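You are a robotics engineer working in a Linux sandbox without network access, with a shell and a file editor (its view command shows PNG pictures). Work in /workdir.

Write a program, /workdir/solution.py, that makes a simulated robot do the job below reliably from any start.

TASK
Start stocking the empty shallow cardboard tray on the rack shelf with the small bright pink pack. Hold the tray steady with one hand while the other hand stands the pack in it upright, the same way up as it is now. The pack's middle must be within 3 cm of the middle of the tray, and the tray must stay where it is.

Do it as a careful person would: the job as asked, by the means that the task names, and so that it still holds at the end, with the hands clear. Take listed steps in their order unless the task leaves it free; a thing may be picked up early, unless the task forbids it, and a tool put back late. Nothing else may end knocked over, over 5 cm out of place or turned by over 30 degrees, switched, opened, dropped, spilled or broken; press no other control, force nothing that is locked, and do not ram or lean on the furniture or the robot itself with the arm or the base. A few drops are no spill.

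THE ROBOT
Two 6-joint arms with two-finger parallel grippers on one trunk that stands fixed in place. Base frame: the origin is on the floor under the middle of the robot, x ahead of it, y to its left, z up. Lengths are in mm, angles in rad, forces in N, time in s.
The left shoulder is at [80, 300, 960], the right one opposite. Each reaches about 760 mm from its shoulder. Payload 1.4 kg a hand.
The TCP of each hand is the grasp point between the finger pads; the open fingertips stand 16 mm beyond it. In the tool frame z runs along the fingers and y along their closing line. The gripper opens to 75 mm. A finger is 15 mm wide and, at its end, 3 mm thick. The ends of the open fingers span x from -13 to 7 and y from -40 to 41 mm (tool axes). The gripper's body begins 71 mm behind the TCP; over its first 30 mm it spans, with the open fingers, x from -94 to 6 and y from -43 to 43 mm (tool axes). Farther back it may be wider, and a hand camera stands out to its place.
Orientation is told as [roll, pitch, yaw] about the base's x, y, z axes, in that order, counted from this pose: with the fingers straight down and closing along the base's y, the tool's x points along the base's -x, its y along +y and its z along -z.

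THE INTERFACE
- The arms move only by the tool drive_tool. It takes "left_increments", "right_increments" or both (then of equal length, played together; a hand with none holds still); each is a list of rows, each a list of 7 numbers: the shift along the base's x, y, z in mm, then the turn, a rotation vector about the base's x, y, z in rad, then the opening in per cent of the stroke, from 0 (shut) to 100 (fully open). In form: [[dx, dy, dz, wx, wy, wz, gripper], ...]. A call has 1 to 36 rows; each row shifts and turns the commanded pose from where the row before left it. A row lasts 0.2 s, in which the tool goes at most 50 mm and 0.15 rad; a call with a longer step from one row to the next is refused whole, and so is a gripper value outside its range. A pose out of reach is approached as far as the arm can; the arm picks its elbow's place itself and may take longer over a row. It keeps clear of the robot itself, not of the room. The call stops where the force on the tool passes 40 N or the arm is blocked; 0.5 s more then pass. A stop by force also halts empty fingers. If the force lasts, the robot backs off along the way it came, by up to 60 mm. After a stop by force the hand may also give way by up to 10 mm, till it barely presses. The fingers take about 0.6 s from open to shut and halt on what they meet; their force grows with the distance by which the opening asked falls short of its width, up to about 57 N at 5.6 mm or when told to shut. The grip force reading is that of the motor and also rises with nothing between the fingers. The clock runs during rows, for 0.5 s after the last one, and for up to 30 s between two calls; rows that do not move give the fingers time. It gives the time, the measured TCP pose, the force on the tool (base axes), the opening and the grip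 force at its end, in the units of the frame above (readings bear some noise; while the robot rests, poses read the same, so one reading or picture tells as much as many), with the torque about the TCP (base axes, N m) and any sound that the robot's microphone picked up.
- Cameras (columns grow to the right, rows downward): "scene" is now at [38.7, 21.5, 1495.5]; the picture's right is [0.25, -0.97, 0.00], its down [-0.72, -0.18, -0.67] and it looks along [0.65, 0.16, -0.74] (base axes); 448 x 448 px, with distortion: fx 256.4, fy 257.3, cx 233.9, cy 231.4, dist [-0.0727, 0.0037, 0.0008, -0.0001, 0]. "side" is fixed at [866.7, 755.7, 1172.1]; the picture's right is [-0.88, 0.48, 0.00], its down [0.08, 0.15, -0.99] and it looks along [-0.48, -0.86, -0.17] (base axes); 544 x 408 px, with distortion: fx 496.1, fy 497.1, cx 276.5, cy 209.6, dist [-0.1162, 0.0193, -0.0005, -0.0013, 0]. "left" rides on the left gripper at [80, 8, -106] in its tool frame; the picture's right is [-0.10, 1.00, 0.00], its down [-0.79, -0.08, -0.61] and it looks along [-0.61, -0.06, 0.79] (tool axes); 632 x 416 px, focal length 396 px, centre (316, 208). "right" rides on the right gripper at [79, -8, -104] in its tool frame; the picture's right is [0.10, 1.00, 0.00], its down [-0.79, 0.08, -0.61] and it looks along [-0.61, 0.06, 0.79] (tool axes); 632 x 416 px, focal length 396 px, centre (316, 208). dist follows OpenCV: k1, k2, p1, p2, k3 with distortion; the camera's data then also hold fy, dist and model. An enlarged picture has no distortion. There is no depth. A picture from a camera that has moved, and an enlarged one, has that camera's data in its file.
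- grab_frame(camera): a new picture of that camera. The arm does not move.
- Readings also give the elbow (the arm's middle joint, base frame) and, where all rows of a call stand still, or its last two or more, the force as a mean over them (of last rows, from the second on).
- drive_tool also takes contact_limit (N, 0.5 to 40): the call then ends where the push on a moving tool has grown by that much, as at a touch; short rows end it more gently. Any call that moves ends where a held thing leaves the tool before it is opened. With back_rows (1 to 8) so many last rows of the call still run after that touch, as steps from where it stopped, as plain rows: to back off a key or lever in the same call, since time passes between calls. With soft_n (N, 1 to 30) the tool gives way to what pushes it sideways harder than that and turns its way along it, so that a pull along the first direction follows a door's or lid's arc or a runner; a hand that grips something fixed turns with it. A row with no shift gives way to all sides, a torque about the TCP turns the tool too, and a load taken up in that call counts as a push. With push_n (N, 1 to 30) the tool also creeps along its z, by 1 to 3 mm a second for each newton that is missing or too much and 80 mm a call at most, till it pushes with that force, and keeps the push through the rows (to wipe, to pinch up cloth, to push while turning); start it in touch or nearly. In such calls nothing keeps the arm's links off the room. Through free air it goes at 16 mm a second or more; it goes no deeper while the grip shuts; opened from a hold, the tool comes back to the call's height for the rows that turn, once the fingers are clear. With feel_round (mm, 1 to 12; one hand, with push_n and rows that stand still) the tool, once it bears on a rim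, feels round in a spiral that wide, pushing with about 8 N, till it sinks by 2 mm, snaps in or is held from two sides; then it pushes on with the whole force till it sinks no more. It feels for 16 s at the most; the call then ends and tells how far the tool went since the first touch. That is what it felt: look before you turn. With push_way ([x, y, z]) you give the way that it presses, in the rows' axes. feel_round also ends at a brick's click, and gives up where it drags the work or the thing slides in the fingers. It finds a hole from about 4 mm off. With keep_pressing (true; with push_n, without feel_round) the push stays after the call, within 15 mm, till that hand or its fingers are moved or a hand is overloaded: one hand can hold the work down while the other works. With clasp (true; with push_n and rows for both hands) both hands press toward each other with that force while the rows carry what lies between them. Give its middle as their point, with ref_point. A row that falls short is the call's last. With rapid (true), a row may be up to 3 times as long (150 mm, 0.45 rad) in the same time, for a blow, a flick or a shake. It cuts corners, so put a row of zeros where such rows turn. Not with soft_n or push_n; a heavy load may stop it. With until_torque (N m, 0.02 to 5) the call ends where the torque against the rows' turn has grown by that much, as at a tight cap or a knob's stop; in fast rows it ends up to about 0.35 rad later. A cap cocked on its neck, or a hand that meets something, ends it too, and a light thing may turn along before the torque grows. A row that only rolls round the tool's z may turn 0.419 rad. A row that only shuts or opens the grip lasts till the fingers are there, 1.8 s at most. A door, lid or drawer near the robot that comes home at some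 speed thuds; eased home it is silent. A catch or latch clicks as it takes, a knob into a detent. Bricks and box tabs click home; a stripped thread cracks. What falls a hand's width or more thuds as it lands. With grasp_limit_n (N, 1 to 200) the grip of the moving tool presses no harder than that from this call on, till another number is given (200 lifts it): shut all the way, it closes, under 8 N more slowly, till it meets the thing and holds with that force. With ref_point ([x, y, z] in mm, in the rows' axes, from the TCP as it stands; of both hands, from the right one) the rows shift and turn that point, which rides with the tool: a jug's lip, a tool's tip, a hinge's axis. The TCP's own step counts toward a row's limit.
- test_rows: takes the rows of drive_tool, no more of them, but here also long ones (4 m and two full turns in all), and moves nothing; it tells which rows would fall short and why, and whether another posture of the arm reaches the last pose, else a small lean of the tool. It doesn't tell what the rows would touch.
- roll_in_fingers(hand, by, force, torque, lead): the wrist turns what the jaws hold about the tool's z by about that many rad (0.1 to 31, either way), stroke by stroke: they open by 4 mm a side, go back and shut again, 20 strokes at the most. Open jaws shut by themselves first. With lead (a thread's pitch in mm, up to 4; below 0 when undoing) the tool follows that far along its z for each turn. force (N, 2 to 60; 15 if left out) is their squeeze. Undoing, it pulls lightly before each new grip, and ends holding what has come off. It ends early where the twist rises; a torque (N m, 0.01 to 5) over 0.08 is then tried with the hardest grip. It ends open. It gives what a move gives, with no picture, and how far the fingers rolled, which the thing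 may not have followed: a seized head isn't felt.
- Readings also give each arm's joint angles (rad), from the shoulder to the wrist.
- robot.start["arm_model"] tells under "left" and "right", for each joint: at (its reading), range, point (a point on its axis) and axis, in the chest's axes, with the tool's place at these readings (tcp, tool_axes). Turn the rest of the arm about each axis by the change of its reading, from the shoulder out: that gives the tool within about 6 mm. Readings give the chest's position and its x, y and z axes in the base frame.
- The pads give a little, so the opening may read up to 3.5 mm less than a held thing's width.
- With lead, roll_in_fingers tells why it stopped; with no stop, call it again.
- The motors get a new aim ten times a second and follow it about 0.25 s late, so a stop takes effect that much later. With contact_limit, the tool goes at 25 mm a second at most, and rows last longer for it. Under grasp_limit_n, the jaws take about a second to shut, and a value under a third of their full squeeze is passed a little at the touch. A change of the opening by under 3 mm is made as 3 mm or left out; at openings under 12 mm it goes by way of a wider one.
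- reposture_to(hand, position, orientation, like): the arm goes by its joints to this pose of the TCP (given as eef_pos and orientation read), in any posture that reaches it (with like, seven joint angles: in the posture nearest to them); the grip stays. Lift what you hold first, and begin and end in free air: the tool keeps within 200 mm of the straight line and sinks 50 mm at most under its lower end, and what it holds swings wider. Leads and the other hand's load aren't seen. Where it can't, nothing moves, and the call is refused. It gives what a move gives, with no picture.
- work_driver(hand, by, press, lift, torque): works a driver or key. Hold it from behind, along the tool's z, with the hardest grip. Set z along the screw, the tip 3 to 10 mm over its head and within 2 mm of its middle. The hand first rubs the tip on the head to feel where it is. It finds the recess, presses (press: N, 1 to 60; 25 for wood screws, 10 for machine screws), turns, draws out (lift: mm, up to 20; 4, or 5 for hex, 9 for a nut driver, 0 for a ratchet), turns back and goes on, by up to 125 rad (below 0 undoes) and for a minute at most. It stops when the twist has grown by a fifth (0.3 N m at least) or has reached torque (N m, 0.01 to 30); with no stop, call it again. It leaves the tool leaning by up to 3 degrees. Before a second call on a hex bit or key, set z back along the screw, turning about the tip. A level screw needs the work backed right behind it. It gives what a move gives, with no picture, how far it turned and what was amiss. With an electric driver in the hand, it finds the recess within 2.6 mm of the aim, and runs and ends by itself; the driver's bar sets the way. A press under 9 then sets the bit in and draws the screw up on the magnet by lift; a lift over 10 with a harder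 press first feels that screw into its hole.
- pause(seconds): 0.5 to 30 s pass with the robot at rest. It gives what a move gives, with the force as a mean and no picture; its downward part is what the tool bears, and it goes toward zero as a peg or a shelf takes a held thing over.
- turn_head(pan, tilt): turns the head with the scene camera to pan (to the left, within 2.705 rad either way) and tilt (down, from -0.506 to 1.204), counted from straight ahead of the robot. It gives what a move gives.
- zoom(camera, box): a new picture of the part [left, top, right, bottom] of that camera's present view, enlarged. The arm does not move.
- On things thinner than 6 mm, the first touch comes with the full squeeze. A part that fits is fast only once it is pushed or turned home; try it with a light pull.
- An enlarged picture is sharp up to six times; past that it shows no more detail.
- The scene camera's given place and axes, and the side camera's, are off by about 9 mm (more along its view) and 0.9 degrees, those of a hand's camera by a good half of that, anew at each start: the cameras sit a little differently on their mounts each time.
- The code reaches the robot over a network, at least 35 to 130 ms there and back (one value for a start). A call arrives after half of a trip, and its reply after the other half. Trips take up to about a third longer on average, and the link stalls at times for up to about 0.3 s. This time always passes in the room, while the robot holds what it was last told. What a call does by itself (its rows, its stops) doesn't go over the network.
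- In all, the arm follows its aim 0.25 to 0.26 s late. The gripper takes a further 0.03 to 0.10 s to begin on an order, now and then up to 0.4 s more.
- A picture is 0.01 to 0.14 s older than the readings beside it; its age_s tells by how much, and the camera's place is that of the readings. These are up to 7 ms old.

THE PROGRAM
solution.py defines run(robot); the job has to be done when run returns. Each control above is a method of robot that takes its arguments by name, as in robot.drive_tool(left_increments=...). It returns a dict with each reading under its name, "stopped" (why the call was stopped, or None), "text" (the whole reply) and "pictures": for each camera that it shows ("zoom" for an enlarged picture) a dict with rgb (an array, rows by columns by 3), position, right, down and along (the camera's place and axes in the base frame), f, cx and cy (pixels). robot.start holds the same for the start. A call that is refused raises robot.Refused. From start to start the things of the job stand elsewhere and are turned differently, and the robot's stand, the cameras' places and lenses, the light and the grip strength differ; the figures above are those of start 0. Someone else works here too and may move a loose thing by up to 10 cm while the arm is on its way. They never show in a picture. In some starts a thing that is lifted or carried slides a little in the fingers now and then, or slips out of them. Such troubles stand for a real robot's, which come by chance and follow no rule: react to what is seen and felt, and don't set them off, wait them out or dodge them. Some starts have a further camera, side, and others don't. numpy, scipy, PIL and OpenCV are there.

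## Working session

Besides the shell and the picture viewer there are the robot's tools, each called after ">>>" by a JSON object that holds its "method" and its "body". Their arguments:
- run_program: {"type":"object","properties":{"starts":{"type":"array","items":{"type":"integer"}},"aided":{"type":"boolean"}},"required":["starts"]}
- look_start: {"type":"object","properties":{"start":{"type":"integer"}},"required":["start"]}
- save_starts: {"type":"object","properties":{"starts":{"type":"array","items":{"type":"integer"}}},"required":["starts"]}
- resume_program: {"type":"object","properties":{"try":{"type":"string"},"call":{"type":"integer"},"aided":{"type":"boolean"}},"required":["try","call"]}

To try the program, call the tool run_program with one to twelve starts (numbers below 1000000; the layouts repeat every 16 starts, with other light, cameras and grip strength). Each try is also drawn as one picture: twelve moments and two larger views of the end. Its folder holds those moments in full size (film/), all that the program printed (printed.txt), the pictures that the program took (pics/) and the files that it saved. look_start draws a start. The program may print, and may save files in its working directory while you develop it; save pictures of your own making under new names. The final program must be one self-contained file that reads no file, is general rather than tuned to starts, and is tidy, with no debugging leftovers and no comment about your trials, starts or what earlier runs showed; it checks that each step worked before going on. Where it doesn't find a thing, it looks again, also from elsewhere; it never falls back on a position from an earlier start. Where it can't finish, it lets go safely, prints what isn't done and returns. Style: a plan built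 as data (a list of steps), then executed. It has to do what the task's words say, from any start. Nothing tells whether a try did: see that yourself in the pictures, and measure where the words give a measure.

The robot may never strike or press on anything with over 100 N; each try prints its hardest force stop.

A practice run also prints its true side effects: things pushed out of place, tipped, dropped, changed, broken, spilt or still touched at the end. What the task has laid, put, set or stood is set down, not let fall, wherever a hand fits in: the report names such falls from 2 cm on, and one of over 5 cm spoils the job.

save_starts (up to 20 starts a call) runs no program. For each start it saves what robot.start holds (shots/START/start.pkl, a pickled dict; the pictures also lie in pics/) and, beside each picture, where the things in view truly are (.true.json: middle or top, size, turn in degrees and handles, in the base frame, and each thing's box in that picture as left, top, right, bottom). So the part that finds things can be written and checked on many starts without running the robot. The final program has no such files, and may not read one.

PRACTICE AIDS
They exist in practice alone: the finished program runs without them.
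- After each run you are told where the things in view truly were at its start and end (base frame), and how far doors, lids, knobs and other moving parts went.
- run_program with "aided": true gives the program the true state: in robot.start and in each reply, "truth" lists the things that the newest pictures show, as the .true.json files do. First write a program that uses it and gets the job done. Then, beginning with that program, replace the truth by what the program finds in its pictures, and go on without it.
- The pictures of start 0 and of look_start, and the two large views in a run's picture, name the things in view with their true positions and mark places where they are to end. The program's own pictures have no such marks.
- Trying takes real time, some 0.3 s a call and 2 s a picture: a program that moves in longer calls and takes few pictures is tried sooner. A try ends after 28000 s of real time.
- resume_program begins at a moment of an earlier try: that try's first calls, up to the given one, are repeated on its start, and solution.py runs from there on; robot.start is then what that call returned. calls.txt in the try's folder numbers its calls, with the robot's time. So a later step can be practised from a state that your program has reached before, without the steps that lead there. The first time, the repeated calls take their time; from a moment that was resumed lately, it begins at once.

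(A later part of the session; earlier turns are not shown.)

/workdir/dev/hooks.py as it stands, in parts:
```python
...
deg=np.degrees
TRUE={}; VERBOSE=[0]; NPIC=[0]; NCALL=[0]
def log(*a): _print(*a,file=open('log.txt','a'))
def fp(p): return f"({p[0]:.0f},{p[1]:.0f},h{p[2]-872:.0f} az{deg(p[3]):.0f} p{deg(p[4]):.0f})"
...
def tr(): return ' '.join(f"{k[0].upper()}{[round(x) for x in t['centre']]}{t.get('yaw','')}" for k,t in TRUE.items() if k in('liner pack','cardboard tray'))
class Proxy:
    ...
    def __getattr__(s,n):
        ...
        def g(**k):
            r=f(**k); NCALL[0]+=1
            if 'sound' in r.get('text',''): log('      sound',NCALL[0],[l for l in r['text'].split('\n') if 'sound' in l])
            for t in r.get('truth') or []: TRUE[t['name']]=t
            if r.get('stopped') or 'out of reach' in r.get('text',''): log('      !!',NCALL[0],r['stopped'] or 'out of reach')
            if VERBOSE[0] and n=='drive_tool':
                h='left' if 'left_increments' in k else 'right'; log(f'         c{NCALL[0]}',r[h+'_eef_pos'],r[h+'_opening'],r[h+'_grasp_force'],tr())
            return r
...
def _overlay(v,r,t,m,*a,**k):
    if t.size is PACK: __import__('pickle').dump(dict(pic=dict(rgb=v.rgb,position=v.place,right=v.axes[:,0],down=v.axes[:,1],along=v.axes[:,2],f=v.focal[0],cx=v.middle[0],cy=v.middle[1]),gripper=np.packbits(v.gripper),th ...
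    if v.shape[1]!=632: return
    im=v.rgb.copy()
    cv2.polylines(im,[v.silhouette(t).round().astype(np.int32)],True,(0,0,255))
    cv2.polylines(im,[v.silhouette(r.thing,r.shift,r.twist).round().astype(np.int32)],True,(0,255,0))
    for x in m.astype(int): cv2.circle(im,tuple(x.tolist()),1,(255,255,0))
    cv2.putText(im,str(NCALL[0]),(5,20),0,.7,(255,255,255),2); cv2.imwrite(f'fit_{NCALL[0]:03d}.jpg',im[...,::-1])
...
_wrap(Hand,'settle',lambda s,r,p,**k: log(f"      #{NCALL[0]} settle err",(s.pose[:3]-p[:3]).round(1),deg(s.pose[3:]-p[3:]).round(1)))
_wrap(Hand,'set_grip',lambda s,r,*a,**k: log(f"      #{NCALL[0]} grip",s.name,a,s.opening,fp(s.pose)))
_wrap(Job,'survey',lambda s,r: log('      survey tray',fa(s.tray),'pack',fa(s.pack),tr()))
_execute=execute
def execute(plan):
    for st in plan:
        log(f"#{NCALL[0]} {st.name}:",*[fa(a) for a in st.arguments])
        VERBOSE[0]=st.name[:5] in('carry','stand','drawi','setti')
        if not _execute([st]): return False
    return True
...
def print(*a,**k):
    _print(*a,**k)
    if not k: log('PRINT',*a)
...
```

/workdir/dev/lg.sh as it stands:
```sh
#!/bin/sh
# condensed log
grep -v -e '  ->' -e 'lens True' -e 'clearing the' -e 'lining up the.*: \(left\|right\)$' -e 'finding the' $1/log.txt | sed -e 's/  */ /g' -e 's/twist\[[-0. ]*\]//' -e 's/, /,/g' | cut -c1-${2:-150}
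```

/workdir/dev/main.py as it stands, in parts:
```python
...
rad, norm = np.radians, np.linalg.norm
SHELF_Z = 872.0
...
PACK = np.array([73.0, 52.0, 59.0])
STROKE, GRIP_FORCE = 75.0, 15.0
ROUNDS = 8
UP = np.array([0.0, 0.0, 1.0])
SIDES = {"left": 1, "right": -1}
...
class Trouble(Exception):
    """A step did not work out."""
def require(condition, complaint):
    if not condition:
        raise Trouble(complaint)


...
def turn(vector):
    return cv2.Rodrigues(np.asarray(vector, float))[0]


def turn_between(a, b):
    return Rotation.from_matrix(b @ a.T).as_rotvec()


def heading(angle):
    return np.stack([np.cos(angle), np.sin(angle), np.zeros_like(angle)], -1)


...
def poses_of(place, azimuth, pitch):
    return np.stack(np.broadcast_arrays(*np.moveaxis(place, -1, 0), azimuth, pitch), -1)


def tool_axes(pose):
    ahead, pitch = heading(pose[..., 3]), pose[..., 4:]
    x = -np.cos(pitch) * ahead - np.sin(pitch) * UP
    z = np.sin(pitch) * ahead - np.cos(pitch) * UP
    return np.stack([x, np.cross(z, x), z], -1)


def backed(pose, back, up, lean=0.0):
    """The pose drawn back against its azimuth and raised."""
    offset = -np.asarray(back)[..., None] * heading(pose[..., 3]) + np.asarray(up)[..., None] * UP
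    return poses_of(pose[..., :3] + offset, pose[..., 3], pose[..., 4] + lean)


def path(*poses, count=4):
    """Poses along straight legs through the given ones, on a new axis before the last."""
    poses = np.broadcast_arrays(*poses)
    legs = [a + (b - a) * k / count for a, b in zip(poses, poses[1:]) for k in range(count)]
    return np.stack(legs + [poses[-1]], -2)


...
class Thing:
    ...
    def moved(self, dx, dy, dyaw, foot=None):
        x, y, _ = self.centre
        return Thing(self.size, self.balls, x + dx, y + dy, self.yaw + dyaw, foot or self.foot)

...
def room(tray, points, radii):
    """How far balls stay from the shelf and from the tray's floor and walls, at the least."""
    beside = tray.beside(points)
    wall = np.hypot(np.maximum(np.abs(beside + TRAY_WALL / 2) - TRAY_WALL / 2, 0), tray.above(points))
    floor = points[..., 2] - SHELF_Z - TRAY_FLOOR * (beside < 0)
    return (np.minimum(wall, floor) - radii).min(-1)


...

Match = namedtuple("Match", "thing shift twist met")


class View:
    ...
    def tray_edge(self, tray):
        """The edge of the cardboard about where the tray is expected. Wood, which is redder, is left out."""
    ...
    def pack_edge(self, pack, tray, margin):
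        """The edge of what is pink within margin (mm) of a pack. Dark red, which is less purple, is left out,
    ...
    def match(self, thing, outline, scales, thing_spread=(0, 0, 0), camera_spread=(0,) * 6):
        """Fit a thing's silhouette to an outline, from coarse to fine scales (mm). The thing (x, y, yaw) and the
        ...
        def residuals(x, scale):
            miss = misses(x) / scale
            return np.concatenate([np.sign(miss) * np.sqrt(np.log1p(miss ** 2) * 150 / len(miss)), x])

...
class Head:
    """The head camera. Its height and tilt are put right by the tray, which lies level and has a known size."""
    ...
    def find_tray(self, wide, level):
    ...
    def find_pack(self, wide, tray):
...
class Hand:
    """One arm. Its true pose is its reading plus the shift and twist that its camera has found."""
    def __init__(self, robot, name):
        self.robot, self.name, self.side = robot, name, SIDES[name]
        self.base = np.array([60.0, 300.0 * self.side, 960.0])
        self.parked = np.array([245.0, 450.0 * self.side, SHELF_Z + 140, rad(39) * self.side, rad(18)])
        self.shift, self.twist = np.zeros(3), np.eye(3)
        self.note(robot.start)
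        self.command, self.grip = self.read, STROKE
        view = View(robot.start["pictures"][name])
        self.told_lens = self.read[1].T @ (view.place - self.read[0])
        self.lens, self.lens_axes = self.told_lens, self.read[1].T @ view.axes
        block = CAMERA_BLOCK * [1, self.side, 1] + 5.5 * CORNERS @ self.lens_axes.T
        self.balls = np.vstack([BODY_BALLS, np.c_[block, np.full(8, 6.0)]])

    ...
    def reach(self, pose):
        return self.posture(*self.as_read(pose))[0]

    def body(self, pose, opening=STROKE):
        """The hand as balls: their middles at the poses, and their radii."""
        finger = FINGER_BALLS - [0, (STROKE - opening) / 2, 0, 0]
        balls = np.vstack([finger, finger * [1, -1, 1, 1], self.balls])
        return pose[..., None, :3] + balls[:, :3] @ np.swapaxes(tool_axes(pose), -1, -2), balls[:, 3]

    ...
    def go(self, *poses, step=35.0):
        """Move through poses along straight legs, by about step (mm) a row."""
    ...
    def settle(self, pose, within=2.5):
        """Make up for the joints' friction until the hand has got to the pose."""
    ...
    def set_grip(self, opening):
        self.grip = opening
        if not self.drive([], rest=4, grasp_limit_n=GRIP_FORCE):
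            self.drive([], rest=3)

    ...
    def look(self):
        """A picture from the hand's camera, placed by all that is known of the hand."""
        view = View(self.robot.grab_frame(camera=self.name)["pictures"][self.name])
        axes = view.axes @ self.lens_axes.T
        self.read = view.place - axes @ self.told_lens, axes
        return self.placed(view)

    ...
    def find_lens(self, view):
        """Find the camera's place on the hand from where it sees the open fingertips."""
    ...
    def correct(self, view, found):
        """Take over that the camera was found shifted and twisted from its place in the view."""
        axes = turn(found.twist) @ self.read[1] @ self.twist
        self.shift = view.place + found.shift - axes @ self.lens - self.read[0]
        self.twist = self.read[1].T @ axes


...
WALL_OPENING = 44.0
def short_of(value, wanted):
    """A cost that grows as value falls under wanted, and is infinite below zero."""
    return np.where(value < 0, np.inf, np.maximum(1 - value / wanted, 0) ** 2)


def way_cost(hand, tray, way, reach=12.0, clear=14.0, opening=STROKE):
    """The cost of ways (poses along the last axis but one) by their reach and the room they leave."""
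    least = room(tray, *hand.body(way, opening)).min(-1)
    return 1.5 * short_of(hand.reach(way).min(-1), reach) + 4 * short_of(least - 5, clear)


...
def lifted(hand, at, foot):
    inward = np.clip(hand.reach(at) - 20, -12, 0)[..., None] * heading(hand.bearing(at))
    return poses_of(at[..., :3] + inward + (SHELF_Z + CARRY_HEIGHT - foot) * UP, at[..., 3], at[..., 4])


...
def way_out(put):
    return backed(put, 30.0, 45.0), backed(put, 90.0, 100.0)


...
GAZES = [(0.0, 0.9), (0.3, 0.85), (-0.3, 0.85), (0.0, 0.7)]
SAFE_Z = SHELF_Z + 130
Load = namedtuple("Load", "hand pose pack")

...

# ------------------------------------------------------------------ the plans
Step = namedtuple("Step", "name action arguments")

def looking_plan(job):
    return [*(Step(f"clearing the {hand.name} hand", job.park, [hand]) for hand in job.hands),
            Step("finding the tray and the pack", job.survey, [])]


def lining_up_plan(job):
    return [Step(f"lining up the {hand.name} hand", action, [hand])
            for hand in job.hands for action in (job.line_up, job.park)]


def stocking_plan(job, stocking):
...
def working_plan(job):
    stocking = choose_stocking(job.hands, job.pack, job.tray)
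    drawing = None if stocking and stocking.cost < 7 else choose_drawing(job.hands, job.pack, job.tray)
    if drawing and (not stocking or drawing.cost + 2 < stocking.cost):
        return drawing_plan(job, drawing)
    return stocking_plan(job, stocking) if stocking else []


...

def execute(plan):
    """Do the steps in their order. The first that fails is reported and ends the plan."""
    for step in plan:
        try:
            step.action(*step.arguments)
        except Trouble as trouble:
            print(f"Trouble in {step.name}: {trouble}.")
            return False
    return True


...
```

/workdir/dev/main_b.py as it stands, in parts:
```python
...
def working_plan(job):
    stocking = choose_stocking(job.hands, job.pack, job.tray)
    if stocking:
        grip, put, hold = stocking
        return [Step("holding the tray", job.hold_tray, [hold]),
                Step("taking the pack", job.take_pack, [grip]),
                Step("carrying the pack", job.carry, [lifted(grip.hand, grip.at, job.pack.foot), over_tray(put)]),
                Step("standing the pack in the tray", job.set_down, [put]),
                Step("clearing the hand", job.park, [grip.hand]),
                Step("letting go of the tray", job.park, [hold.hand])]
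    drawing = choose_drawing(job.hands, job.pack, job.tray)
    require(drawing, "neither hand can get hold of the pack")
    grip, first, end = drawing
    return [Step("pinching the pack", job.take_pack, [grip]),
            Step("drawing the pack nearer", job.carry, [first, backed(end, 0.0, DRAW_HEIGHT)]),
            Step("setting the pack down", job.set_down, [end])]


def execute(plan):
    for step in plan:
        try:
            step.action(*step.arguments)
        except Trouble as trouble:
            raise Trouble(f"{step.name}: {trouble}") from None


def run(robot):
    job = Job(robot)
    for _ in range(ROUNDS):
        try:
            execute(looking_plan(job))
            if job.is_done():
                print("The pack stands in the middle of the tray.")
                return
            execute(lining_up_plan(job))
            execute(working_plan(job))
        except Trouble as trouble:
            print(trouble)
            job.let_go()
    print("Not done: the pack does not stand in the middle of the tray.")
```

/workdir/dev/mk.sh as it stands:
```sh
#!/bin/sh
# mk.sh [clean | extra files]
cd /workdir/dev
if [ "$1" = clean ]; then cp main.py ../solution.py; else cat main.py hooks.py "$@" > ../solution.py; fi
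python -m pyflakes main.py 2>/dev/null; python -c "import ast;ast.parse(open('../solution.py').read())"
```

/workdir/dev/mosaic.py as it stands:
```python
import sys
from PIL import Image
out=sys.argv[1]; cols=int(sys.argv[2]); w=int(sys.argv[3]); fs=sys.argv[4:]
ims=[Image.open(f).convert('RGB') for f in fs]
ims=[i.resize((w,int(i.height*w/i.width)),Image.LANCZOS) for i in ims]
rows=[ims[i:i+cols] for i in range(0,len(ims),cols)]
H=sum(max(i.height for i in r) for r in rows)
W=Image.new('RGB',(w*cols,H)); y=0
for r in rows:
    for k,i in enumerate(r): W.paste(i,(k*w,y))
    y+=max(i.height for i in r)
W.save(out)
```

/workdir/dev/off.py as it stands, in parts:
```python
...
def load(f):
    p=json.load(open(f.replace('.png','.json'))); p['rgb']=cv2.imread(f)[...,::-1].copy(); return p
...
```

```bash
cd /workdir/dev; cp main.py main_c.py; python - <<'E'
s=open('main.py').read()
def rep(a,b,n=1):
    global s
    assert s.count(a)==n,(a,s.count(a))
    s=s.replace(a,b)
rep("np.log1p(miss ** 2) * 150 / len(miss)","np.log1p(miss ** 2) * OUTLINE_WEIGHT / len(miss)")
rep('''Match = namedtuple("Match", "thing shift twist met")
''','''Match = namedtuple("Match", "thing shift twist met")
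OUTLINE_WEIGHT = 80.0
''')
rep('''        self.shift, self.twist = np.zeros(3), np.eye(3)
        self.note''','''        self.shift, self.twist, self.failures = np.zeros(3), np.eye(3), []
        self.note''')
rep('''    """The cost of ways (poses along the last axis but one) by their reach and the room they leave."""
    least = room(tray, *hand.body(way, opening)).min(-1)
    return 1.5 * short_of(hand.reach(way).min(-1), reach) + 4 * short_of(least - 5, clear)
''','''    """The cost of ways (poses along the last axis but one) by reach, by room and by grips that failed on them."""
    least = room(tray, *hand.body(way, opening)).min(-1)
    failures = sum(np.exp(-norm((way - pose) / [40, 40, 40, 0.3, 0.3], axis=-1) ** 2).max(-1) for pose in hand.failures)
    return 1.5 * short_of(hand.reach(way).min(-1), reach) + 4 * short_of(least - 5, clear) + 1.5 * failures
''')
a=s.index('Load = namedtuple'); b=s.index('# ------------------------------------------------------------------ the plans')
s=s[:a]+'''Load = namedtuple("Load", "hand pose pack offset")


def spread(shift, twist):
    return np.repeat([shift, rad(twist)], 3)


class Job:
    """What is known of the scene, and the steps that the plans are made of."""

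    def __init__(self, robot):
        self.head = Head(robot)
        self.hands = [Hand(robot, name) for name in SIDES]
        self.tray = self.pack = self.load = None

    def park(self, hand):
        """Open the hand, raise it off the shelf and take it out of the way."""
        self.load = None
        if hand.grip < STROKE:
            hand.set_grip(min(hand.grip + 20, STROKE))
        pose, legs = hand.pose, []
        if pose[2] < SAFE_Z:
            rise = SAFE_Z - pose[2]
            legs = [backed(pose, 0.6 * rise * np.sin(pose[4]), rise)]
        if legs or norm(pose[:3] - hand.parked[:3]) > 40:
            hand.go(*legs, hand.parked, step=45.0)
        if hand.grip < STROKE:
            hand.set_grip(STROKE)

    def survey(self):
        """Find the tray and the pack with the head camera."""
        for gaze in GAZES:
            wide = self.head.wide(gaze)
            tray = self.head.find_tray(wide, level=self.tray is None)
            self.tray = tray or self.tray
            self.pack = tray and self.head.find_pack(wide, tray)
            if self.pack:
                return
        raise Trouble("the pink pack was not found" if self.tray else "the tray was not found")

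    def line_up(self, hand):
        """Find where the hand truly is from its camera's look at its fingertips and at the tray."""
        bearing, distance = hand.bearing(self.tray.centre), hand.distance(self.tray.centre)
        for back, swing in ((150, 0.0), (120, 0.15), (180, -0.15)):
            place = hand.base * [1, 1, 0] + max(distance - back, 250) * heading(bearing) + (SHELF_Z + 143) * UP
            hand.go(poses_of(place, bearing + swing * hand.side, rad(25)), step=45.0)
            view = hand.look()
            if hand.find_lens(view):
                found = view.match(self.tray, view.tray_edge(self.tray), (25, 8, 3, 1), camera_spread=spread(15, 3))
                if found.met > 0.65 and norm(hand.shift + found.shift) < 50 and norm(found.twist) < rad(12):
                    hand.correct(view, found)
                    return
        raise Trouble(f"the {hand.name} hand's camera does not find the tray")

    def see_tray(self, hand, tolerance):
        view = hand.look()
        found = view.match(self.tray, view.tray_edge(self.tray), (tolerance, 8, 3, 1),
                           camera_spread=spread(tolerance / 5, tolerance / 14))
        require(found.met > 0.6 and norm(found.shift) < tolerance, "the tray is not where it was")
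        return view, found

    def see_pack(self, hand, tolerance):
        view = hand.look()
        edge = view.pack_edge(self.pack, self.tray, 30)
        found = view.match(self.pack, edge, (20, 5, 1.5), camera_spread=spread(10, 0))
        require(found.met > 0.6 and norm(found.shift) < tolerance, "the pack is not where it was")
        return view, found

    def close_in(self, grip, see):
        """Bring the open fingers round a thing, aiming anew at each station."""
        hand = grip.hand
        hand.failures.append(grip.at)
        hand.go(grip.look, step=45.0)
        hand.correct(*see(hand, 35))
        hand.go(grip.near, step=25.0)
        hand.settle(grip.near, within=3.0)
        hand.correct(*see(hand, 17))
        hand.settle(grip.near, within=3.0)
        hand.go(grip.at, step=15.0)
        hand.settle(grip.at)
        hand.correct(*see(hand, 12))
        hand.settle(grip.at)
        hand.failures.pop()

    def hold_tray(self, grip):
        grip.hand.set_grip(WALL_OPENING)
        self.close_in(grip, self.see_tray)
        grip.hand.set_grip(grip.opening)
        self.see_tray(grip.hand, 12)

    def take_pack(self, grip):
        self.close_in(grip, self.see_pack)
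        grip.hand.set_grip(grip.opening)
        self.load = Load(grip.hand, grip.hand.pose, self.pack, np.zeros(5))
        self.check_load()

    def check_load(self):
        """See that the pack is in the fingers, and note the offset that makes up for its sliding in them."""
        hand, gripped, pack, _ = self.load
        view, pose = hand.look(), hand.pose
        spin = pose[3] - gripped[3]
        centre = pose[:3] + turn(spin * UP) @ (pack.centre - gripped[:3])
        pack = pack.moved(*(centre - pack.centre)[:2], spin, centre[2] - PACK[2] / 2)
        found = view.match(pack, view.pack_edge(pack, self.tray, 30), (12, 5, 2), (0, 0, 0.2), spread(8, 0))
        held = found.met > 0.5 and norm(found.shift) < 25
        self.load = self.load._replace(offset=np.r_[found.shift, 0, 0]) if held else None
        require(held, "the pack has slipped out of the fingers")

    def carry(self, *poses):
        hand = self.load.hand
        for pose in poses:
            for _ in range(4):
                if hand.go(pose + self.load.offset, step=20.0):
                    break
                self.check_load()
            hand.settle(pose + self.load.offset, within=3.0)
            self.check_load()

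    def set_down(self, pose):
        hand, pose = self.load.hand, backed(pose + self.load.offset, 0.0, -1.0)
        hand.go(pose, step=10.0)
        hand.settle(pose, within=3.0)
        hand.set_grip(STROKE)
        self.load = None
        hand.go(*way_out(pose), step=20.0)

    def is_done(self):
        return norm((self.pack.centre - self.tray.centre)[:2]) < 20


'''+s[b:]
a=s.index('def looking_plan'); b=s.index('def lining_up_plan')
s=s[:a]+'''def clearing_plan(job):
    return [Step(f"clearing the {hand.name} hand", job.park, [hand]) for hand in job.hands]


def looking_plan(job):
    return [Step("finding the tray and the pack", job.survey, [])]


'''+s[b:]
a=s.index('    return stocking_plan(job, stocking) if stocking else []')
s=s[:a]+'''    if stocking:
        return stocking_plan(job, stocking)
    return [Step("choosing a grip", require, [False, "no hand can get at the pack"])]


def putting_back_plan(job):
    hand, gripped, pack, _ = job.load
    above = lifted(hand, gripped, pack.foot)
    return [Step("carrying the pack back", job.carry, [backed(hand.pose, 0.0, above[2] - hand.pose[2]), above]),
            Step("putting the pack back", job.set_down, [gripped])]


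def execute(robot, plan):
    """Do the steps in their order. The first that fails is reported and ends the plan."""
    for step in plan:
        try:
            step.action(*step.arguments)
        except (Trouble, robot.Refused) as trouble:
            print(f"Trouble in {step.name}: {trouble}.")
            return False
    return True


def run(robot):
    job = Job(robot)
    for rounds_left in reversed(range(ROUNDS + 1)):
        cleared = [execute(robot, [step]) for step in clearing_plan(job)]
        if not (all(cleared) and execute(robot, looking_plan(job))):
            continue
        if job.is_done():
            print("Done: the pack stands in the middle of the tray.")
            return
        if rounds_left and execute(robot, lining_up_plan(job)):
            execute(robot, working_plan(job))
        if job.load:
            execute(robot, putting_back_plan(job))
    print("Not done: the pack does not stand in the middle of the tray.")
'''
open('main.py','w').write(s)
h=open('hooks.py').read()
h=h.replace("def execute(plan):","def execute(robot,plan):").replace("_execute([st])","_execute(robot,[st])")
h=h.replace("s.opening,fp(s.pose)))","s.opening,'F',LAST[0].get(s.name+'_grasp_force'),fp(s.pose),tr()))").replace("r=f(**k); NCALL[0]+=1","r=f(**k); NCALL[0]+=1; LAST[0]=r").replace("TRUE={};","TRUE={}; LAST=[{}];")
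h=h.replace("    if t.size is PACK: __import__('pickle')","    if True: __import__('pickle')")
open('hooks.py','w').write(h)
E
echo 'ROUNDS=5' > r5.py; ./mk.sh r5.py
```

```text
(no output)
```

>>> {"method": "run_program", "body": {"starts": [20,24,27,28,18,47], "aided": true}}

```text
start 20: the program ran to its end; ended at 142 s after 96 calls; force stops 0; side effects: none; picture: runs/021_start20/film.png
truly, at the start (base frame, mm): cardboard tray middle [441.0, 58.0, 887.0], turned -174.0 degrees; liner pack middle [669.0, 38.0, 902.0], turned -82.0 degrees; delivery tray top [441.0, 58.0, 876.0], turned -174.0 degrees
truly, at the end (base frame, mm): cardboard tray middle [439.0, 60.0, 887.0], turned -173.0 degrees; liner pack middle [440.0, 59.0, 907.0]; delivery tray top [439.0, 60.0, 876.0], turned -173.0 degrees
truly, parts that move: soap pump slides from 0 (shut) to 13 (open) mm: -0 at the start, -0 to -0 on the way, -0 at the end
Done: the pack stands in the middle of the tray.

start 24: the program ran to its end; ended at 128 s after 93 calls; force stops 0; side effects: none; picture: runs/021_start24/film.png
truly, at the start (base frame, mm): cardboard tray middle [473.0, 201.0, 887.0], turned -96.0 degrees; liner pack middle [670.0, 105.0, 902.0], turned 22.0 degrees; delivery tray top [473.0, 201.0, 876.0], turned -96.0 degrees; black flask flip lid middle [444.0, -354.0, 532.0], turned to 0.5 degrees (shut 0.0, open 125.0); black flask lock ring middle [413.0, -329.0, 511.0], turned to 0.0 degrees (shut 0.0, open 120.0); black flask button middle [414.0, -330.0, 504.0], slid to -0.0 (shut 0.0, open 3.0); black flask head middle [443.0, -353.0, 504.0], turned -128.0 degrees; green flask flip lid middle [442.0, -458.0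, 527.0], turned to 0.6 degrees (shut 0.0, open 125.0); green flask lock ring middle [412.0, -441.0, 507.0], turned to 0.0 degrees (shut 0.0, open 120.0); green flask button middle [413.0, -441.0, 500.0], slid to -0.0 (shut 0.0, open 3.0); green flask head middle [442.0, -458.0, 500.0], turned -120.0 degrees
truly, at the end (base frame, mm): cardboard tray middle [472.0, 201.0, 887.0], turned -95.0 degrees; liner pack middle [469.0, 202.0, 907.0]; delivery tray top [472.0, 201.0, 876.0], turned -95.0 degrees
truly, parts that move: black flask flip lid turns from 0 (shut) to 125 (open) degrees: 0.5 at the start, 0.5 to 0.5 on the way, 0.5 at the end; black flask lock ring turns from 0 (shut) to 120 (open) degrees: 0 at the start, 0 to 0 on the way, 0 at the end; black flask button slides from 0 (shut) to 3 (open) mm: -0 at the start, -0 to -0 on the way, -0 at the end; green flask flip lid turns from 0 (shut) to 125 (open) degrees: 0.6 at the start, 0.6 to 0.6 on the way, 0.6 at the end; green flask lock ring turns from 0 (shut) to 120 (open) degrees: 0 at the start, 0 to 0 on the way, 0 at the end; green flask button slides from 0 (shut) to 3 (open) mm: -0 at the start, -0 to -0 on the way, -0 at the end; soap pump slides from 0 (shut) to 13 (open) mm: -0 at the start, -0 to -0 on the way, -0 at the end
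Trouble in standing the pack in the tray: the left hand did not get through: out of reach.
Trouble in clearing the left hand: the left hand did not get through: out of reach.
Done: the pack stands in the middle of the tray.

start 27: the program ran to its end; ended at 86 s after 65 calls; force stops 0; side effects: none; picture: runs/021_start27/film.png
truly, at the start (base frame, mm): cardboard tray middle [530.0, 66.0, 887.0], turned -6.0 degrees; liner pack middle [489.0, -144.0, 902.0], turned 123.0 degrees; delivery tray top [530.0, 66.0, 876.0], turned -6.0 degrees; black flask flip lid middle [444.0, -404.0, 532.0], turned to 0.5 degrees (shut 0.0, open 125.0); black flask lock ring middle [413.0, -379.0, 511.0], turned to 0.0 degrees (shut 0.0, open 120.0); black flask button middle [414.0, -380.0, 504.0], slid to -0.0 (shut 0.0, open 3.0); black flask head middle [443.0, -403.0, 504.0], turned -128.0 degrees; green flask flip lid middle [442.0, -508.0, 527.0], turned to 0.6 degrees (shut 0.0, open 125.0); green flask lock ring middle [412.0, -491.0, 507.0], turned to 0.0 degrees (shut 0.0, open 120.0); green flask button middle [413.0, -491.0, 500.0], slid to -0.0 (shut 0.0, open 3.0)
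truly, at the end (base frame, mm): cardboard tray middle [531.0, 66.0, 887.0], turned -5.0 degrees; liner pack middle [532.0, 56.0, 907.0]; delivery tray top [531.0, 66.0, 876.0], turned -5.0 degrees
truly, parts that move: black flask flip lid turns from 0 (shut) to 125 (open) degrees: 0.5 at the start, 0.5 to 0.5 on the way, 0.5 at the end; black flask lock ring turns from 0 (shut) to 120 (open) degrees: 0 at the start, 0 to 0 on the way, 0 at the end; black flask button slides from 0 (shut) to 3 (open) mm: -0 at the start, -0 to -0 on the way, -0 at the end; green flask flip lid turns from 0 (shut) to 125 (open) degrees: 0.6 at the start, 0.6 to 0.6 on the way, 0.6 at the end; green flask lock ring turns from 0 (shut) to 120 (open) degrees: 0 at the start, 0 to 0 on the way, 0 at the end; green flask button slides from 0 (shut) to 3 (open) mm: -0 at the start, -0 to -0 on the way, -0 at the end; soap pump slides from 0 (shut) to 13 (open) mm: -0 at the start, -0 to -0 on the way, -0 at the end
Trouble in standing the pack in the tray: the right hand did not get through: out of reach.
Trouble in carrying the pack back: the pack has slipped out of the fingers.
Done: the pack stands in the middle of the tray.

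start 28: the program ran to its end; ended at 134 s after 98 calls; force stops 0; side effects: none; picture: runs/021_start28/film.png
truly, at the start (base frame, mm): cardboard tray middle [485.0, 31.0, 887.0], turned 102.0 degrees; liner pack middle [754.0, -93.0, 902.0], turned -134.0 degrees; delivery tray top [485.0, 31.0, 876.0], turned 102.0 degrees; black flask flip lid middle [494.0, -404.0, 532.0], turned to 0.5 degrees (shut 0.0, open 125.0); black flask lock ring middle [463.0, -379.0, 511.0], turned to 0.0 degrees (shut 0.0, open 120.0); black flask button middle [464.0, -380.0, 504.0], slid to -0.0 (shut 0.0, open 3.0); black flask head middle [493.0, -403.0, 504.0], turned -128.0 degrees
truly, at the end (base frame, mm): cardboard tray middle [482.0, 31.0, 887.0], turned 101.0 degrees; liner pack middle [487.0, 28.0, 907.0]; delivery tray top [482.0, 31.0, 876.0], turned 101.0 degrees
truly, parts that move: black flask flip lid turns from 0 (shut) to 125 (open) degrees: 0.5 at the start, 0.5 to 0.5 on the way, 0.5 at the end; black flask lock ring turns from 0 (shut) to 120 (open) degrees: 0 at the start, 0 to 0 on the way, 0 at the end; black flask button slides from 0 (shut) to 3 (open) mm: -0 at the start, -0 to -0 on the way, -0 at the end; soap pump slides from 0 (shut) to 13 (open) mm: -0 at the start, -0 to -0 on the way, -0 at the end
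Done: the pack stands in the middle of the tray.

start 18: the program ran to its end; ended at 129 s after 91 calls; force stops 0; side effects: none; picture: runs/021_start18/film.png
truly, at the start (base frame, mm): cardboard tray middle [432.0, 230.0, 887.0], turned -100.0 degrees; liner pack middle [596.0, 172.0, 902.0], turned -175.0 degrees; delivery tray top [432.0, 230.0, 876.0], turned -100.0 degrees
truly, at the end (base frame, mm): cardboard tray middle [431.0, 231.0, 887.0], turned -100.0 degrees; liner pack middle [424.0, 233.0, 907.0]; delivery tray top [431.0, 231.0, 876.0], turned -100.0 degrees
truly, parts that move: soap pump slides from 0 (shut) to 13 (open) mm: -0 at the start, -0 to -0 on the way, -0 at the end
Done: the pack stands in the middle of the tray.

start 47: the program ran to its end; ended at 76 s after 49 calls; force stops 0; side effects: none; picture: runs/021_start47/film.png
truly, at the start (base frame, mm): cardboard tray middle [450.0, -3.0, 887.0], turned 95.0 degrees; liner pack middle [623.0, 0.0, 902.0], turned -22.0 degrees; delivery tray top [450.0, -3.0, 876.0], turned 95.0 degrees; black flask flip lid middle [444.0, -404.0, 532.0], turned to 0.5 degrees (shut 0.0, open 125.0); black flask lock ring middle [413.0, -379.0, 511.0], turned to 0.0 degrees (shut 0.0, open 120.0); black flask button middle [414.0, -380.0, 504.0], slid to -0.0 (shut 0.0, open 3.0); black flask head middle [443.0, -403.0, 504.0], turned -128.0 degrees; green flask flip lid middle [442.0, -508.0, 527.0], turned to 0.6 degrees (shut 0.0, open 125.0); green flask lock ring middle [412.0, -491.0, 507.0], turned to 0.0 degrees (shut 0.0, open 120.0); green flask button middle [413.0, -491.0, 500.0], slid to -0.0 (shut 0.0, open 3.0)
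truly, at the end (base frame, mm): cardboard tray middle [450.0, -3.0, 887.0], turned 95.0 degrees; liner pack middle [449.0, 1.0, 907.0]; delivery tray top [450.0, -3.0, 876.0], turned 95.0 degrees
truly, parts that move: black flask flip lid turns from 0 (shut) to 125 (open) degrees: 0.5 at the start, 0.5 to 0.5 on the way, 0.5 at the end; black flask lock ring turns from 0 (shut) to 120 (open) degrees: 0 at the start, 0 to 0 on the way, 0 at the end; black flask button slides from 0 (shut) to 3 (open) mm: -0 at the start, -0 to -0 on the way, -0 at the end; green flask flip lid turns from 0 (shut) to 125 (open) degrees: 0.6 at the start, 0.6 to 0.6 on the way, 0.6 at the end; green flask lock ring turns from 0 (shut) to 120 (open) degrees: 0 at the start, 0 to 0 on the way, 0 at the end; green flask button slides from 0 (shut) to 3 (open) mm: -0 at the start, -0 to -0 on the way, -0 at the end; soap pump slides from 0 (shut) to 13 (open) mm: -0 at the start, -0 to -0 on the way, -0 at the end
Done: the pack stands in the middle of the tray.
```

```bash
cd /workdir; for s in 24 27; do echo == $s; dev/lg.sh runs/021_start$s 170 | sed -n '/holding the tray/,$p' | grep -v 'settle err' | sed 's/C\[.*\]-*[0-9.]* L/L/'; done; grep -e '->' runs/021_start24/log.txt | grep left | tail -5; grep -e '->' runs/021_start27/log.txt | grep right | tail -5
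```

```text
== 24
#49 holding the tray: right at(415,54,h29 az-6 p28) o2
 #50 grip right (44.0,) 44.9 F 0.0 (245,-448,h141 az-38 p17) L[651,159,903]
 #52 match tray met0.99 shift[ 0.3 3.1 -6.8] twist[ 1.3 5.8 -0.4] y84 L[651,159,903]
 #54 match tray met0.99 shift[ 0.2 -0.2 -0. ] twist[0. 0.1 0.1] y84 L[651,159,903]
 #56 match tray met0.99 shift[-0.2 -0.4 -0.2] twist[ 0. 0.1 -0. ] y84 L[651,159,903]
 #57 grip right (1.5,) 2.7 F 7.3 (414,53,h27 az-6 p28) L[651,159,903]
 #58 match tray met0.99 shift[-1.5 1. -0.7] twist[ 0.1 -0. -0.5] y84 L[651,159,903]
#58 taking the pack: left at(657,155,h40 az-16 p48) o42
 #60 match pack met0.96 shift[ 5.2 -0.7 -3.3]  y-16 L[651,159,903]
 #62 match pack met0.95 shift[ 1.3 -0.7 -0.6]  y-16 L[651,159,903]
 #65 match pack met0.96 shift[ 2.8 -0. -0.1]  y-16 L[651,159,903]
 !! 70 stopped in row 2 (left hand): the held thing left the tool; the commanded pose is now the measured one
 #71 grip left (42.0,) 41.0 F 4.0 (657,156,h40 az-16 p48) L[650,159,903]
 #72 match pack met0.98 shift[-2.5 0.2 0.3]  y-14 L[650,159,903]
#72 carrying the pack: (657,155,h84 az-16 p48) (478,198,h84 az-34 p48)
 c73 [650.6,157.5,946.8] 41.0 4.2 L[648,159,935]
 c74 [650.4,157.1,953.9] 41.0 3.9 L[648,158,942]
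 c75 [650.5,156.9,960.0] 41.0 3.7 L[648,158,948]
 #76 match pack met0.98 shift[-3. 0.7 0.5]  y-16 L[648,158,948]
 c77 [471.2,198.3,970.7] 41.0 3.7 L[469,199,960]
 c78 [466.9,199.7,961.6] 41.0 3.7 L[464,200,951]
 c79 [468.7,199.6,961.6] 41.0 3.4 L[466,200,952]
 c80 [469.1,200.9,956.6] 41.0 4.0 L[467,201,947]
 #81 match pack met0.99 shift[-3.4 2. -0.1]  y-33 L[467,201,947]
#81 standing the pack in the tray: (478,198,h44 az-34 p48)
 c82 [472.5,201.0,919.9] 41.0 3.2 L[470,202,910]
 c83 [471.7,200.9,916.7] 41.0 3.9 L[469,202,907]
 c84 [471.5,201.0,916.7] 74.9 0.0 L[469,202,908]
 #84 grip left (75.0,) 74.9 F 0.0 (476,200,h43 az-34 p48) L[469,202,908]
 !! 85 out of reach
 c85 [442.9,216.4,947.5] 74.9 0.0 L[469,202,908]
PRINT Trouble in standing the pack in the tray: the left hand did not get through: out of reach.
 !! 86 out of reach
 #87 grip right (21.5,) 21.8 F 0.1 (414,54,h27 az-6 p28) L[469,202,907]
 #89 grip right (75.0,) 74.9 F 0.2 (244,-449,h137 az-39 p17) L[469,202,907]
 survey tray [479,196,887 y84] pack [476,198,906 y-34] L[469,202,907]
PRINT Done: the pack stands in the middle of the tray.
== 27
#12 holding the tray: left at(430,153,h29 az-6 p38) o2
 #13 grip left (44.0,) 45.5 F 0.0 (245,444,h137 az39 p18) L[489,-144,902]123.0
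 #15 match tray met0.98 shift[-0.9 -0.7 -0.5] twist[-1. 0. -0.2] y-6 L[489,-144,902]123.0
 #18 match tray met0.99 shift[-0.6 0.2 0.5] twist[-0.6 0.2 0.3] y-6 L[489,-144,902]123.0
 #20 match tray met0.99 shift[-0.5 -1.2 1.5] twist[ 0.5 0.2 -0.1] y-6 L[489,-144,902]123.0
 #21 grip left (1.5,) 2.9 F 8.2 (429,151,h26 az-6 p37) L[489,-144,902]123.0
 #22 match tray met0.99 shift[-0.3 2.1 0.8] twist[ 0.1 0.2 -0.1] y-6 L[489,-144,902]123.0
#22 taking the pack: right at(499,-146,h40 az-43 p42) o42
 #24 match pack met0.95 shift[-4.9 5.7 13.6]  y-57 L[489,-144,902]123.0
 #29 match pack met0.92 shift[-0. 4.6 -7.9]  y-57 L[489,-144,902]123.0
 #33 match pack met0.95 shift[ 0.5 0.4 -4.4]  y-57 L[489,-144,902]123.0
 !! 37 stopped in row 1 (right hand): the held thing left the tool; the commanded pose is now the measured one
 #38 grip right (42.0,) 41.6 F 4.7 (500,-145,h39 az-43 p42) L[492,-141,903]
 #39 match pack met0.99 shift[-1.5 -0.8 0.1]  y-55 L[492,-141,903]
#39 carrying the pack: (499,-146,h84 az-43 p42) (540,61,h84 az57 p42)
 c40 [488.6,-138.9,950.8] 41.6 4.5 L[488,-144,938]
 c41 [491.5,-136.5,962.9] 41.6 4.4 L[491,-141,950]
 c42 [490.9,-136.5,962.3] 41.6 4.3 L[490,-142,949]
 #43 match pack met0.98 shift[-1.6 -0.9 0.2]  y-55 L[490,-142,949]
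 c44 [530.6,65.5,966.5] 41.6 4.0 L[533,56,946]
 c45 [530.6,67.9,961.0] 41.6 4.1 L[534,58,941]
 #46 match pack met0.99 shift[-0.3 -1.9 -0.4]  y45 L[534,58,941]
#46 standing the pack in the tray: (540,61,h44 az57 p42)
 c47 [534.3,71.3,924.5] 41.6 4.1 L[537,61,905]
 c48 [534.2,70.1,923.4] 41.6 4.1 L[536,61,905]
 c49 [533.5,69.3,922.7] 41.6 4.4 L[535,60,904]
 c50 [531.1,67.7,923.2] 41.6 4.2 L[534,58,905]
 c51 [531.3,67.8,922.7] 41.6 4.9 L[534,58,905]
 c52 [531.3,68.0,922.2] 41.6 4.5 L[534,58,905]
 c53 [531.7,67.2,921.0] 41.6 4.2 L[534,57,904]
 !! 54 out of reach
 c54 [532.6,67.7,926.1] 74.9 0.1 L[532,56,907]
PRINT Trouble in standing the pack in the tray: the right hand did not get through: out of reach.
#54 carrying the pack back: (540,59,h83 az57 p43) (500,-145,h83 az-43 p42)
 c55 [527.0,61.6,916.5] 74.9 0.0 L[532,56,907]
 c56 [534.3,66.9,975.2] 74.9 0.2 L[532,56,907]
 c57 [532.0,65.5,959.7] 74.9 0.0 L[532,56,907]
 #58 match pack met0.99 shift[ 1.8 -3.5 33.9]  y52 L[532,56,907]
PRINT Trouble in carrying the pack back: the pack has slipped out of the fingers.
 #59 grip left (21.5,) 21.8 F 0.0 (429,152,h26 az-6 p37) L[532,56,907]
 #61 grip left (75.0,) 74.9 F 0.0 (244,450,h139 az39 p18) L[532,56,907]
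 survey tray [542,63,887 y-5] pack [544,53,906 y52] L[532,56,907]
PRINT Done: the pack stands in the middle of the tray.
        -> left [ 1.9 -5.2 -1.8] [-0.3 -0.6  0.7]
        -> left [-4.4  0.1  2.2] [-0.3 -0.6  0.7]
        -> left [ 0.8 -0.7 -1.1] [-0.3 -0.6  0.7]
        -> left [ 2.  -1.4 -1.7] [-0.3 -0.6  0.7]
        -> left [ 4.8 -1.4 -1.8] [-0.3 -0.6  0.7]
        -> right [ 11.7 -19.6  -5.6] [-0.7  2.7 -2.6]
        -> right [  6.8 -13.9   7.9] [-0.7  2.7 -2.6]
        -> right [ 6.7 -9.3  0. ] [-0.7  2.7 -2.6]
        -> right [ 7.2 -8.9 -4.4] [-0.7  2.7 -2.6]
```

```bash
cd /workdir; sed -n 52,56p runs/021_start27/calls.txt; sed -n 83,88p runs/021_start24/calls.txt; cat > solution.py <<'E'
import numpy as np
def run(robot):
    print(robot.start['text'][:900])
    n='left' if robot.start['left_opening']>10 else 'right'
    for rows in ([[-12,8,20,0,0,0,100]]*2+[[-16,11,18,0,0,0,100]]*3,):
        try: print(robot.test_rows(**{n+'_increments':rows})['text'][:900])
        except Exception as e: print(e)
E
python dev/mosaic.py dev/m.png 2 700 $(ls runs/021_start24/film/* | tail -2) $(ls runs/021_start27/film/* | tail -2); ls runs/021_start24/film/
```

```text
52 69.6 s drive_tool
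53 70.5 s drive_tool
54 72.3 s drive_tool
55 73.7 s drive_tool
56 74.6 s drive_tool
83 112.7 s drive_tool
84 114.3 s drive_tool
85 115.4 s drive_tool
86 116.2 s drive_tool
87 118.1 s drive_tool
88 122.1 s drive_tool
00_0s.png
01_7s.png
02_19s.png
03_31s.png
04_44s.png
05_57s.png
06_62s.png
07_77s.png
08_91s.png
09_107s.png
10_122s.png
11_128s.png
```

>>> {"method": "resume_program", "body": {"try": "021_start24", "call": 85}}

```text
start 24: the program ran to its end; ended at 116 s after 1 calls; force stops 0; side effects: delivery tray is still touched; picture: runs/022_start24/film.png
truly, at the start (base frame, mm): cardboard tray middle [473.0, 201.0, 887.0], turned -96.0 degrees; liner pack middle [670.0, 105.0, 902.0], turned 22.0 degrees; delivery tray top [473.0, 201.0, 876.0], turned -96.0 degrees; black flask flip lid middle [444.0, -354.0, 532.0], turned to 0.5 degrees (shut 0.0, open 125.0); black flask lock ring middle [413.0, -329.0, 511.0], turned to 0.0 degrees (shut 0.0, open 120.0); black flask button middle [414.0, -330.0, 504.0], slid to -0.0 (shut 0.0, open 3.0); black flask head middle [443.0, -353.0, 504.0], turned -128.0 degrees; green flask flip lid middle [442.0, -458.0, 527.0], turned to 0.6 degrees (shut 0.0, open 125.0); green flask lock ring middle [412.0, -441.0, 507.0], turned to 0.0 degrees (shut 0.0, open 120.0); green flask button middle [413.0, -441.0, 500.0], slid to -0.0 (shut 0.0, open 3.0); green flask head middle [442.0, -458.0, 500.0], turned -120.0 degrees
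truly, at the end (base frame, mm): cardboard tray middle [472.0, 201.0, 888.0], turned -95.0 degrees; liner pack middle [469.0, 202.0, 908.0]; delivery tray top [472.0, 201.0, 877.0], turned -95.0 degrees; long pad pack middle [809.0, 141.0, 913.0], turned -92.0 degrees; day pad pack middle [810.0, -2.0, 914.0], turned -87.0 degrees; night pad pack middle [825.0, 336.0, 912.0], turned -87.0 degrees; soap pump middle [414.0, 23.0, 480.0], slid to -0.0 (shut 0.0, open 13.0); long pad pack middle [864.0, 140.0, 913.0], turned -93.0 degrees
truly, parts that move: black flask flip lid turns from 0 (shut) to 125 (open) degrees: 0.5 at the start, 0.5 to 0.5 on the way, 0.5 at the end; black flask lock ring turns from 0 (shut) to 120 (open) degrees: 0 at the start, 0 to 0 on the way, 0 at the end; black flask button slides from 0 (shut) to 3 (open) mm: -0 at the start, -0 to -0 on the way, -0 at the end; green flask flip lid turns from 0 (shut) to 125 (open) degrees: 0.6 at the start, 0.6 to 0.6 on the way, 0.6 at the end; green flask lock ring turns from 0 (shut) to 120 (open) degrees: 0 at the start, 0 to 0 on the way, 0 at the end; green flask button slides from 0 (shut) to 3 (open) mm: -0 at the start, -0 to -0 on the way, -0 at the end; soap pump slides from 0 (shut) to 13 (open) mm: -0 at the start, -0 to -0 on the way, -0 at the end
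time: 115.4
left_eef_pos: [442.8, 216.3, 947.6]
left_orientation: [-0.033, -0.808, -0.557]
left_ft_force: [2.2, -1.9, -2.1]
left_moment: [0.03, -0.07, 0.1]
left_opening: 74.9
left_grasp_force: 0.0
left_joint angles: [0.101, 0.002, 0.0, 2.112, 0.284, 1.215, -0.332]
left_elbow: [80.0, 297.9, 1224.1]
left hand out of reach, approached as far as the arm can: row 3 (row 3: the arm would meet the other arm; short by 5.0 mm and 0.0 rad)
right_eef_pos: [420.2, 52.4, 896.1]
right_orientation: [-0.117, -0.492, 0.044]
right_ft_force: [-0.8, -1.0, 0.2]
right_moment: [0.04, -0.05, 0.04]
right_opening: 2.7
right_grasp_force: 8.0
right_joint angles: [0.859, 0.846, 0.0, 0.969, 1.061, 2.005, 0.784]
right_elbow: [202.0, -134.8, 1135.1]
left joints allow a turn about the tool's z of: [1.745, -2.443]
chest position: [0.1, 0.1, 960.0]
chest axes: [[1.0, 0.0, 0.0], [0.0, 1.0, 0.0], [0.0, 0.0, 1.0]]
head pan, 
left hand would fall short: row 1, 2 (row 1: the arm would meet the other arm; short by 25.0 mm and 0.0 rad; another posture of the arm reaches the last pose)
```

>>> {"method": "resume_program", "body": {"try": "021_start27", "call": 54}}

```text
start 27: the program ran to its end; ended at 72 s after 1 calls; force stops 0; side effects: delivery tray is still touched; picture: runs/023_start27/film.png
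truly, at the start (base frame, mm): cardboard tray middle [530.0, 66.0, 887.0], turned -6.0 degrees; liner pack middle [489.0, -144.0, 902.0], turned 123.0 degrees; delivery tray top [530.0, 66.0, 876.0], turned -6.0 degrees; black flask flip lid middle [444.0, -404.0, 532.0], turned to 0.5 degrees (shut 0.0, open 125.0); black flask lock ring middle [413.0, -379.0, 511.0], turned to 0.0 degrees (shut 0.0, open 120.0); black flask button middle [414.0, -380.0, 504.0], slid to -0.0 (shut 0.0, open 3.0); black flask head middle [443.0, -403.0, 504.0], turned -128.0 degrees; green flask flip lid middle [442.0, -508.0, 527.0], turned to 0.6 degrees (shut 0.0, open 125.0); green flask lock ring middle [412.0, -491.0, 507.0], turned to 0.0 degrees (shut 0.0, open 120.0); green flask button middle [413.0, -491.0, 500.0], slid to -0.0 (shut 0.0, open 3.0)
truly, at the end (base frame, mm): cardboard tray middle [531.0, 66.0, 887.0], turned -5.0 degrees; liner pack middle [532.0, 56.0, 907.0]; delivery tray top [531.0, 66.0, 876.0], turned -5.0 degrees; long pad pack middle [809.0, -11.0, 913.0], turned -92.0 degrees; night pad pack middle [825.0, 183.0, 912.0], turned -87.0 degrees; long pad pack middle [864.0, -12.0, 913.0], turned -93.0 degrees; day pad pack middle [810.0, -154.0, 914.0], turned -87.0 degrees; night pad pack middle [891.0, 175.0, 912.0], turned -89.0 degrees; long pad pack middle [919.0, -7.0, 913.0], turned -93.0 degrees; family pad pack middle [769.0, 381.0, 924.0], turned -93.0 degrees; day pad pack middle [881.0, -160.0, 913.0], turned -88.0 degrees; night pad pack middle [957.0, 182.0, 913.0], turned -89.0 degrees; long pad pack middle [974.0, -12.0, 913.0], turned -93.0 degrees
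truly, parts that move: black flask flip lid turns from 0 (shut) to 125 (open) degrees: 0.5 at the start, 0.5 to 0.5 on the way, 0.5 at the end; black flask lock ring turns from 0 (shut) to 120 (open) degrees: 0 at the start, 0 to 0 on the way, 0 at the end; black flask button slides from 0 (shut) to 3 (open) mm: -0 at the start, -0 to -0 on the way, -0 at the end; green flask flip lid turns from 0 (shut) to 125 (open) degrees: 0.6 at the start, 0.6 to 0.6 on the way, 0.6 at the end; green flask lock ring turns from 0 (shut) to 120 (open) degrees: 0 at the start, 0 to 0 on the way, 0 at the end; green flask button slides from 0 (shut) to 3 (open) mm: -0 at the start, -0 to -0 on the way, -0 at the end; soap pump slides from 0 (shut) to 13 (open) mm: -0 at the start, -0 to -0 on the way, -0 at the end
time: 72.3
left_eef_pos: [428.5, 160.1, 885.8]
left_orientation: [0.058, -0.585, -0.176]
left_ft_force: [0.0, 0.9, -0.7]
left_mean force: [-0.21, -0.08, 0.57]
left_moment: [-0.04, -0.01, -0.02]
left_opening: 2.9
left_grasp_force: 9.0
left_joint angles: [0.421, 0.211, 0.0, 2.039, 0.333, 1.761, 0.206]
left_elbow: [128.9, 269.1, 1218.0]
right_eef_pos: [532.6, 67.5, 926.1]
right_orientation: [0.026, -0.789, 0.932]
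right_ft_force: [0.2, 0.3, 0.0]
right_mean force: [0.22, 0.19, -0.18]
right_moment: [0.01, 0.01, 0.02]
right_opening: 74.9
right_grasp_force: 0.2
right_joint angles: [0.607, 0.827, 0.0, 1.025, 0.536, 1.316, -0.234]
right_elbow: [236.1, -178.1, 1139.2]
right hand out of reach, approached as far as the arm can: row 1 (row 1: the arm can't take that pose from this posture; short by 0.0 mm and 0.052 rad)
right joints allow a turn about the tool's z of: [2.269, -1.745]
chest position: [
right hand would fall short: row 3, 4, 5 (row 3: the arm would meet the other arm; short by 7.0 mm and 0.0 rad; no clear posture reaches the last pose from here)
```

```bash
cd /workdir/dev; cat > exp4.py <<'E'

import re,pickle
def run(robot):
    rng=np.random.default_rng(0); H=[Hand(robot,n) for n in SIDES]; out=[]
    def rows(h,poses,op):
        R=[]; p,a=h.read
        for q in poses:
            A=tool_axes(q); R.append([*map(float,q[:3]-p),*map(float,turn_between(a,A)),op]); p,a=q[:3],A
        return R
    n=0
    while n<420:
        k=rng.integers(2); h,o=H[k],H[1-k]
        po=np.array([rng.uniform(330,560),rng.uniform(-120,160)*h.side,900,0,rad(rng.uniform(15,45))]); po[3]=o.bearing(po[:3])+rad(rng.uniform(-60,60))
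        ph=np.array([po[0]+rng.uniform(-90,130),po[1],rng.uniform(915,1010),0,rad(rng.uniform(25,55))]); 
        far=ph.copy(); far[1]+=h.side*330; ph[3]=far[3]=h.bearing((far[:3]+ph[:3])/2)+rad(rng.uniform(-50,50))
        if min(o.reach(po),h.reach(path(far,ph)).min())<8: continue
        n+=1; op=[100.,55.][rng.integers(2)]; oo=[2.,58.][rng.random()<.2]
        try: t=robot.test_rows(**{h.name+'_increments':rows(h,[far,far,ph],op),o.name+'_increments':rows(o,[np.r_[o.read[0],0,0],po,po],oo)})['text']
        except robot.Refused as e: t='REF '+str(e)
        out.append((k,po,far,ph,op,oo,t))
    pickle.dump(out,open('probe.pkl','wb'))
    for x in out[:5]: print(x[-1][:300])
E
cat main.py exp4.py > ../solution.py
```

```text
(no output)
```

>>> {"method": "resume_program", "body": {"try": "021_start20", "call": 2}}

```text
start 20: the program crashed; ended at 4 s after 0 calls; force stops 0; side effects: none; picture: runs/024_start20/film.png
truly, at the start (base frame, mm): cardboard tray middle [441.0, 58.0, 887.0], turned -174.0 degrees; liner pack middle [669.0, 38.0, 902.0], turned -82.0 degrees; delivery tray top [441.0, 58.0, 876.0], turned -174.0 degrees
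truly, at the end (base frame, mm): cardboard tray middle [441.0, 58.0, 887.0], turned -174.0 degrees; liner pack middle [669.0, 38.0, 902.0], turned -82.0 degrees; delivery tray top [441.0, 58.0, 876.0], turned -174.0 degrees
Traceback (most recent call last):
  File "solution.py", line 946, in run
    rng=np.random.default_rng(0); H=[Hand(robot,n) for n in SIDES]; out=[]
                                     ~~~~^^^^^^^^^
  File "solution.py", line 384, in __init__
    view = View(robot.start["pictures"][name])
                ~~~~~~~~~~~~~~~~~~~~~~~^^^^^^
KeyError: 'left'
```

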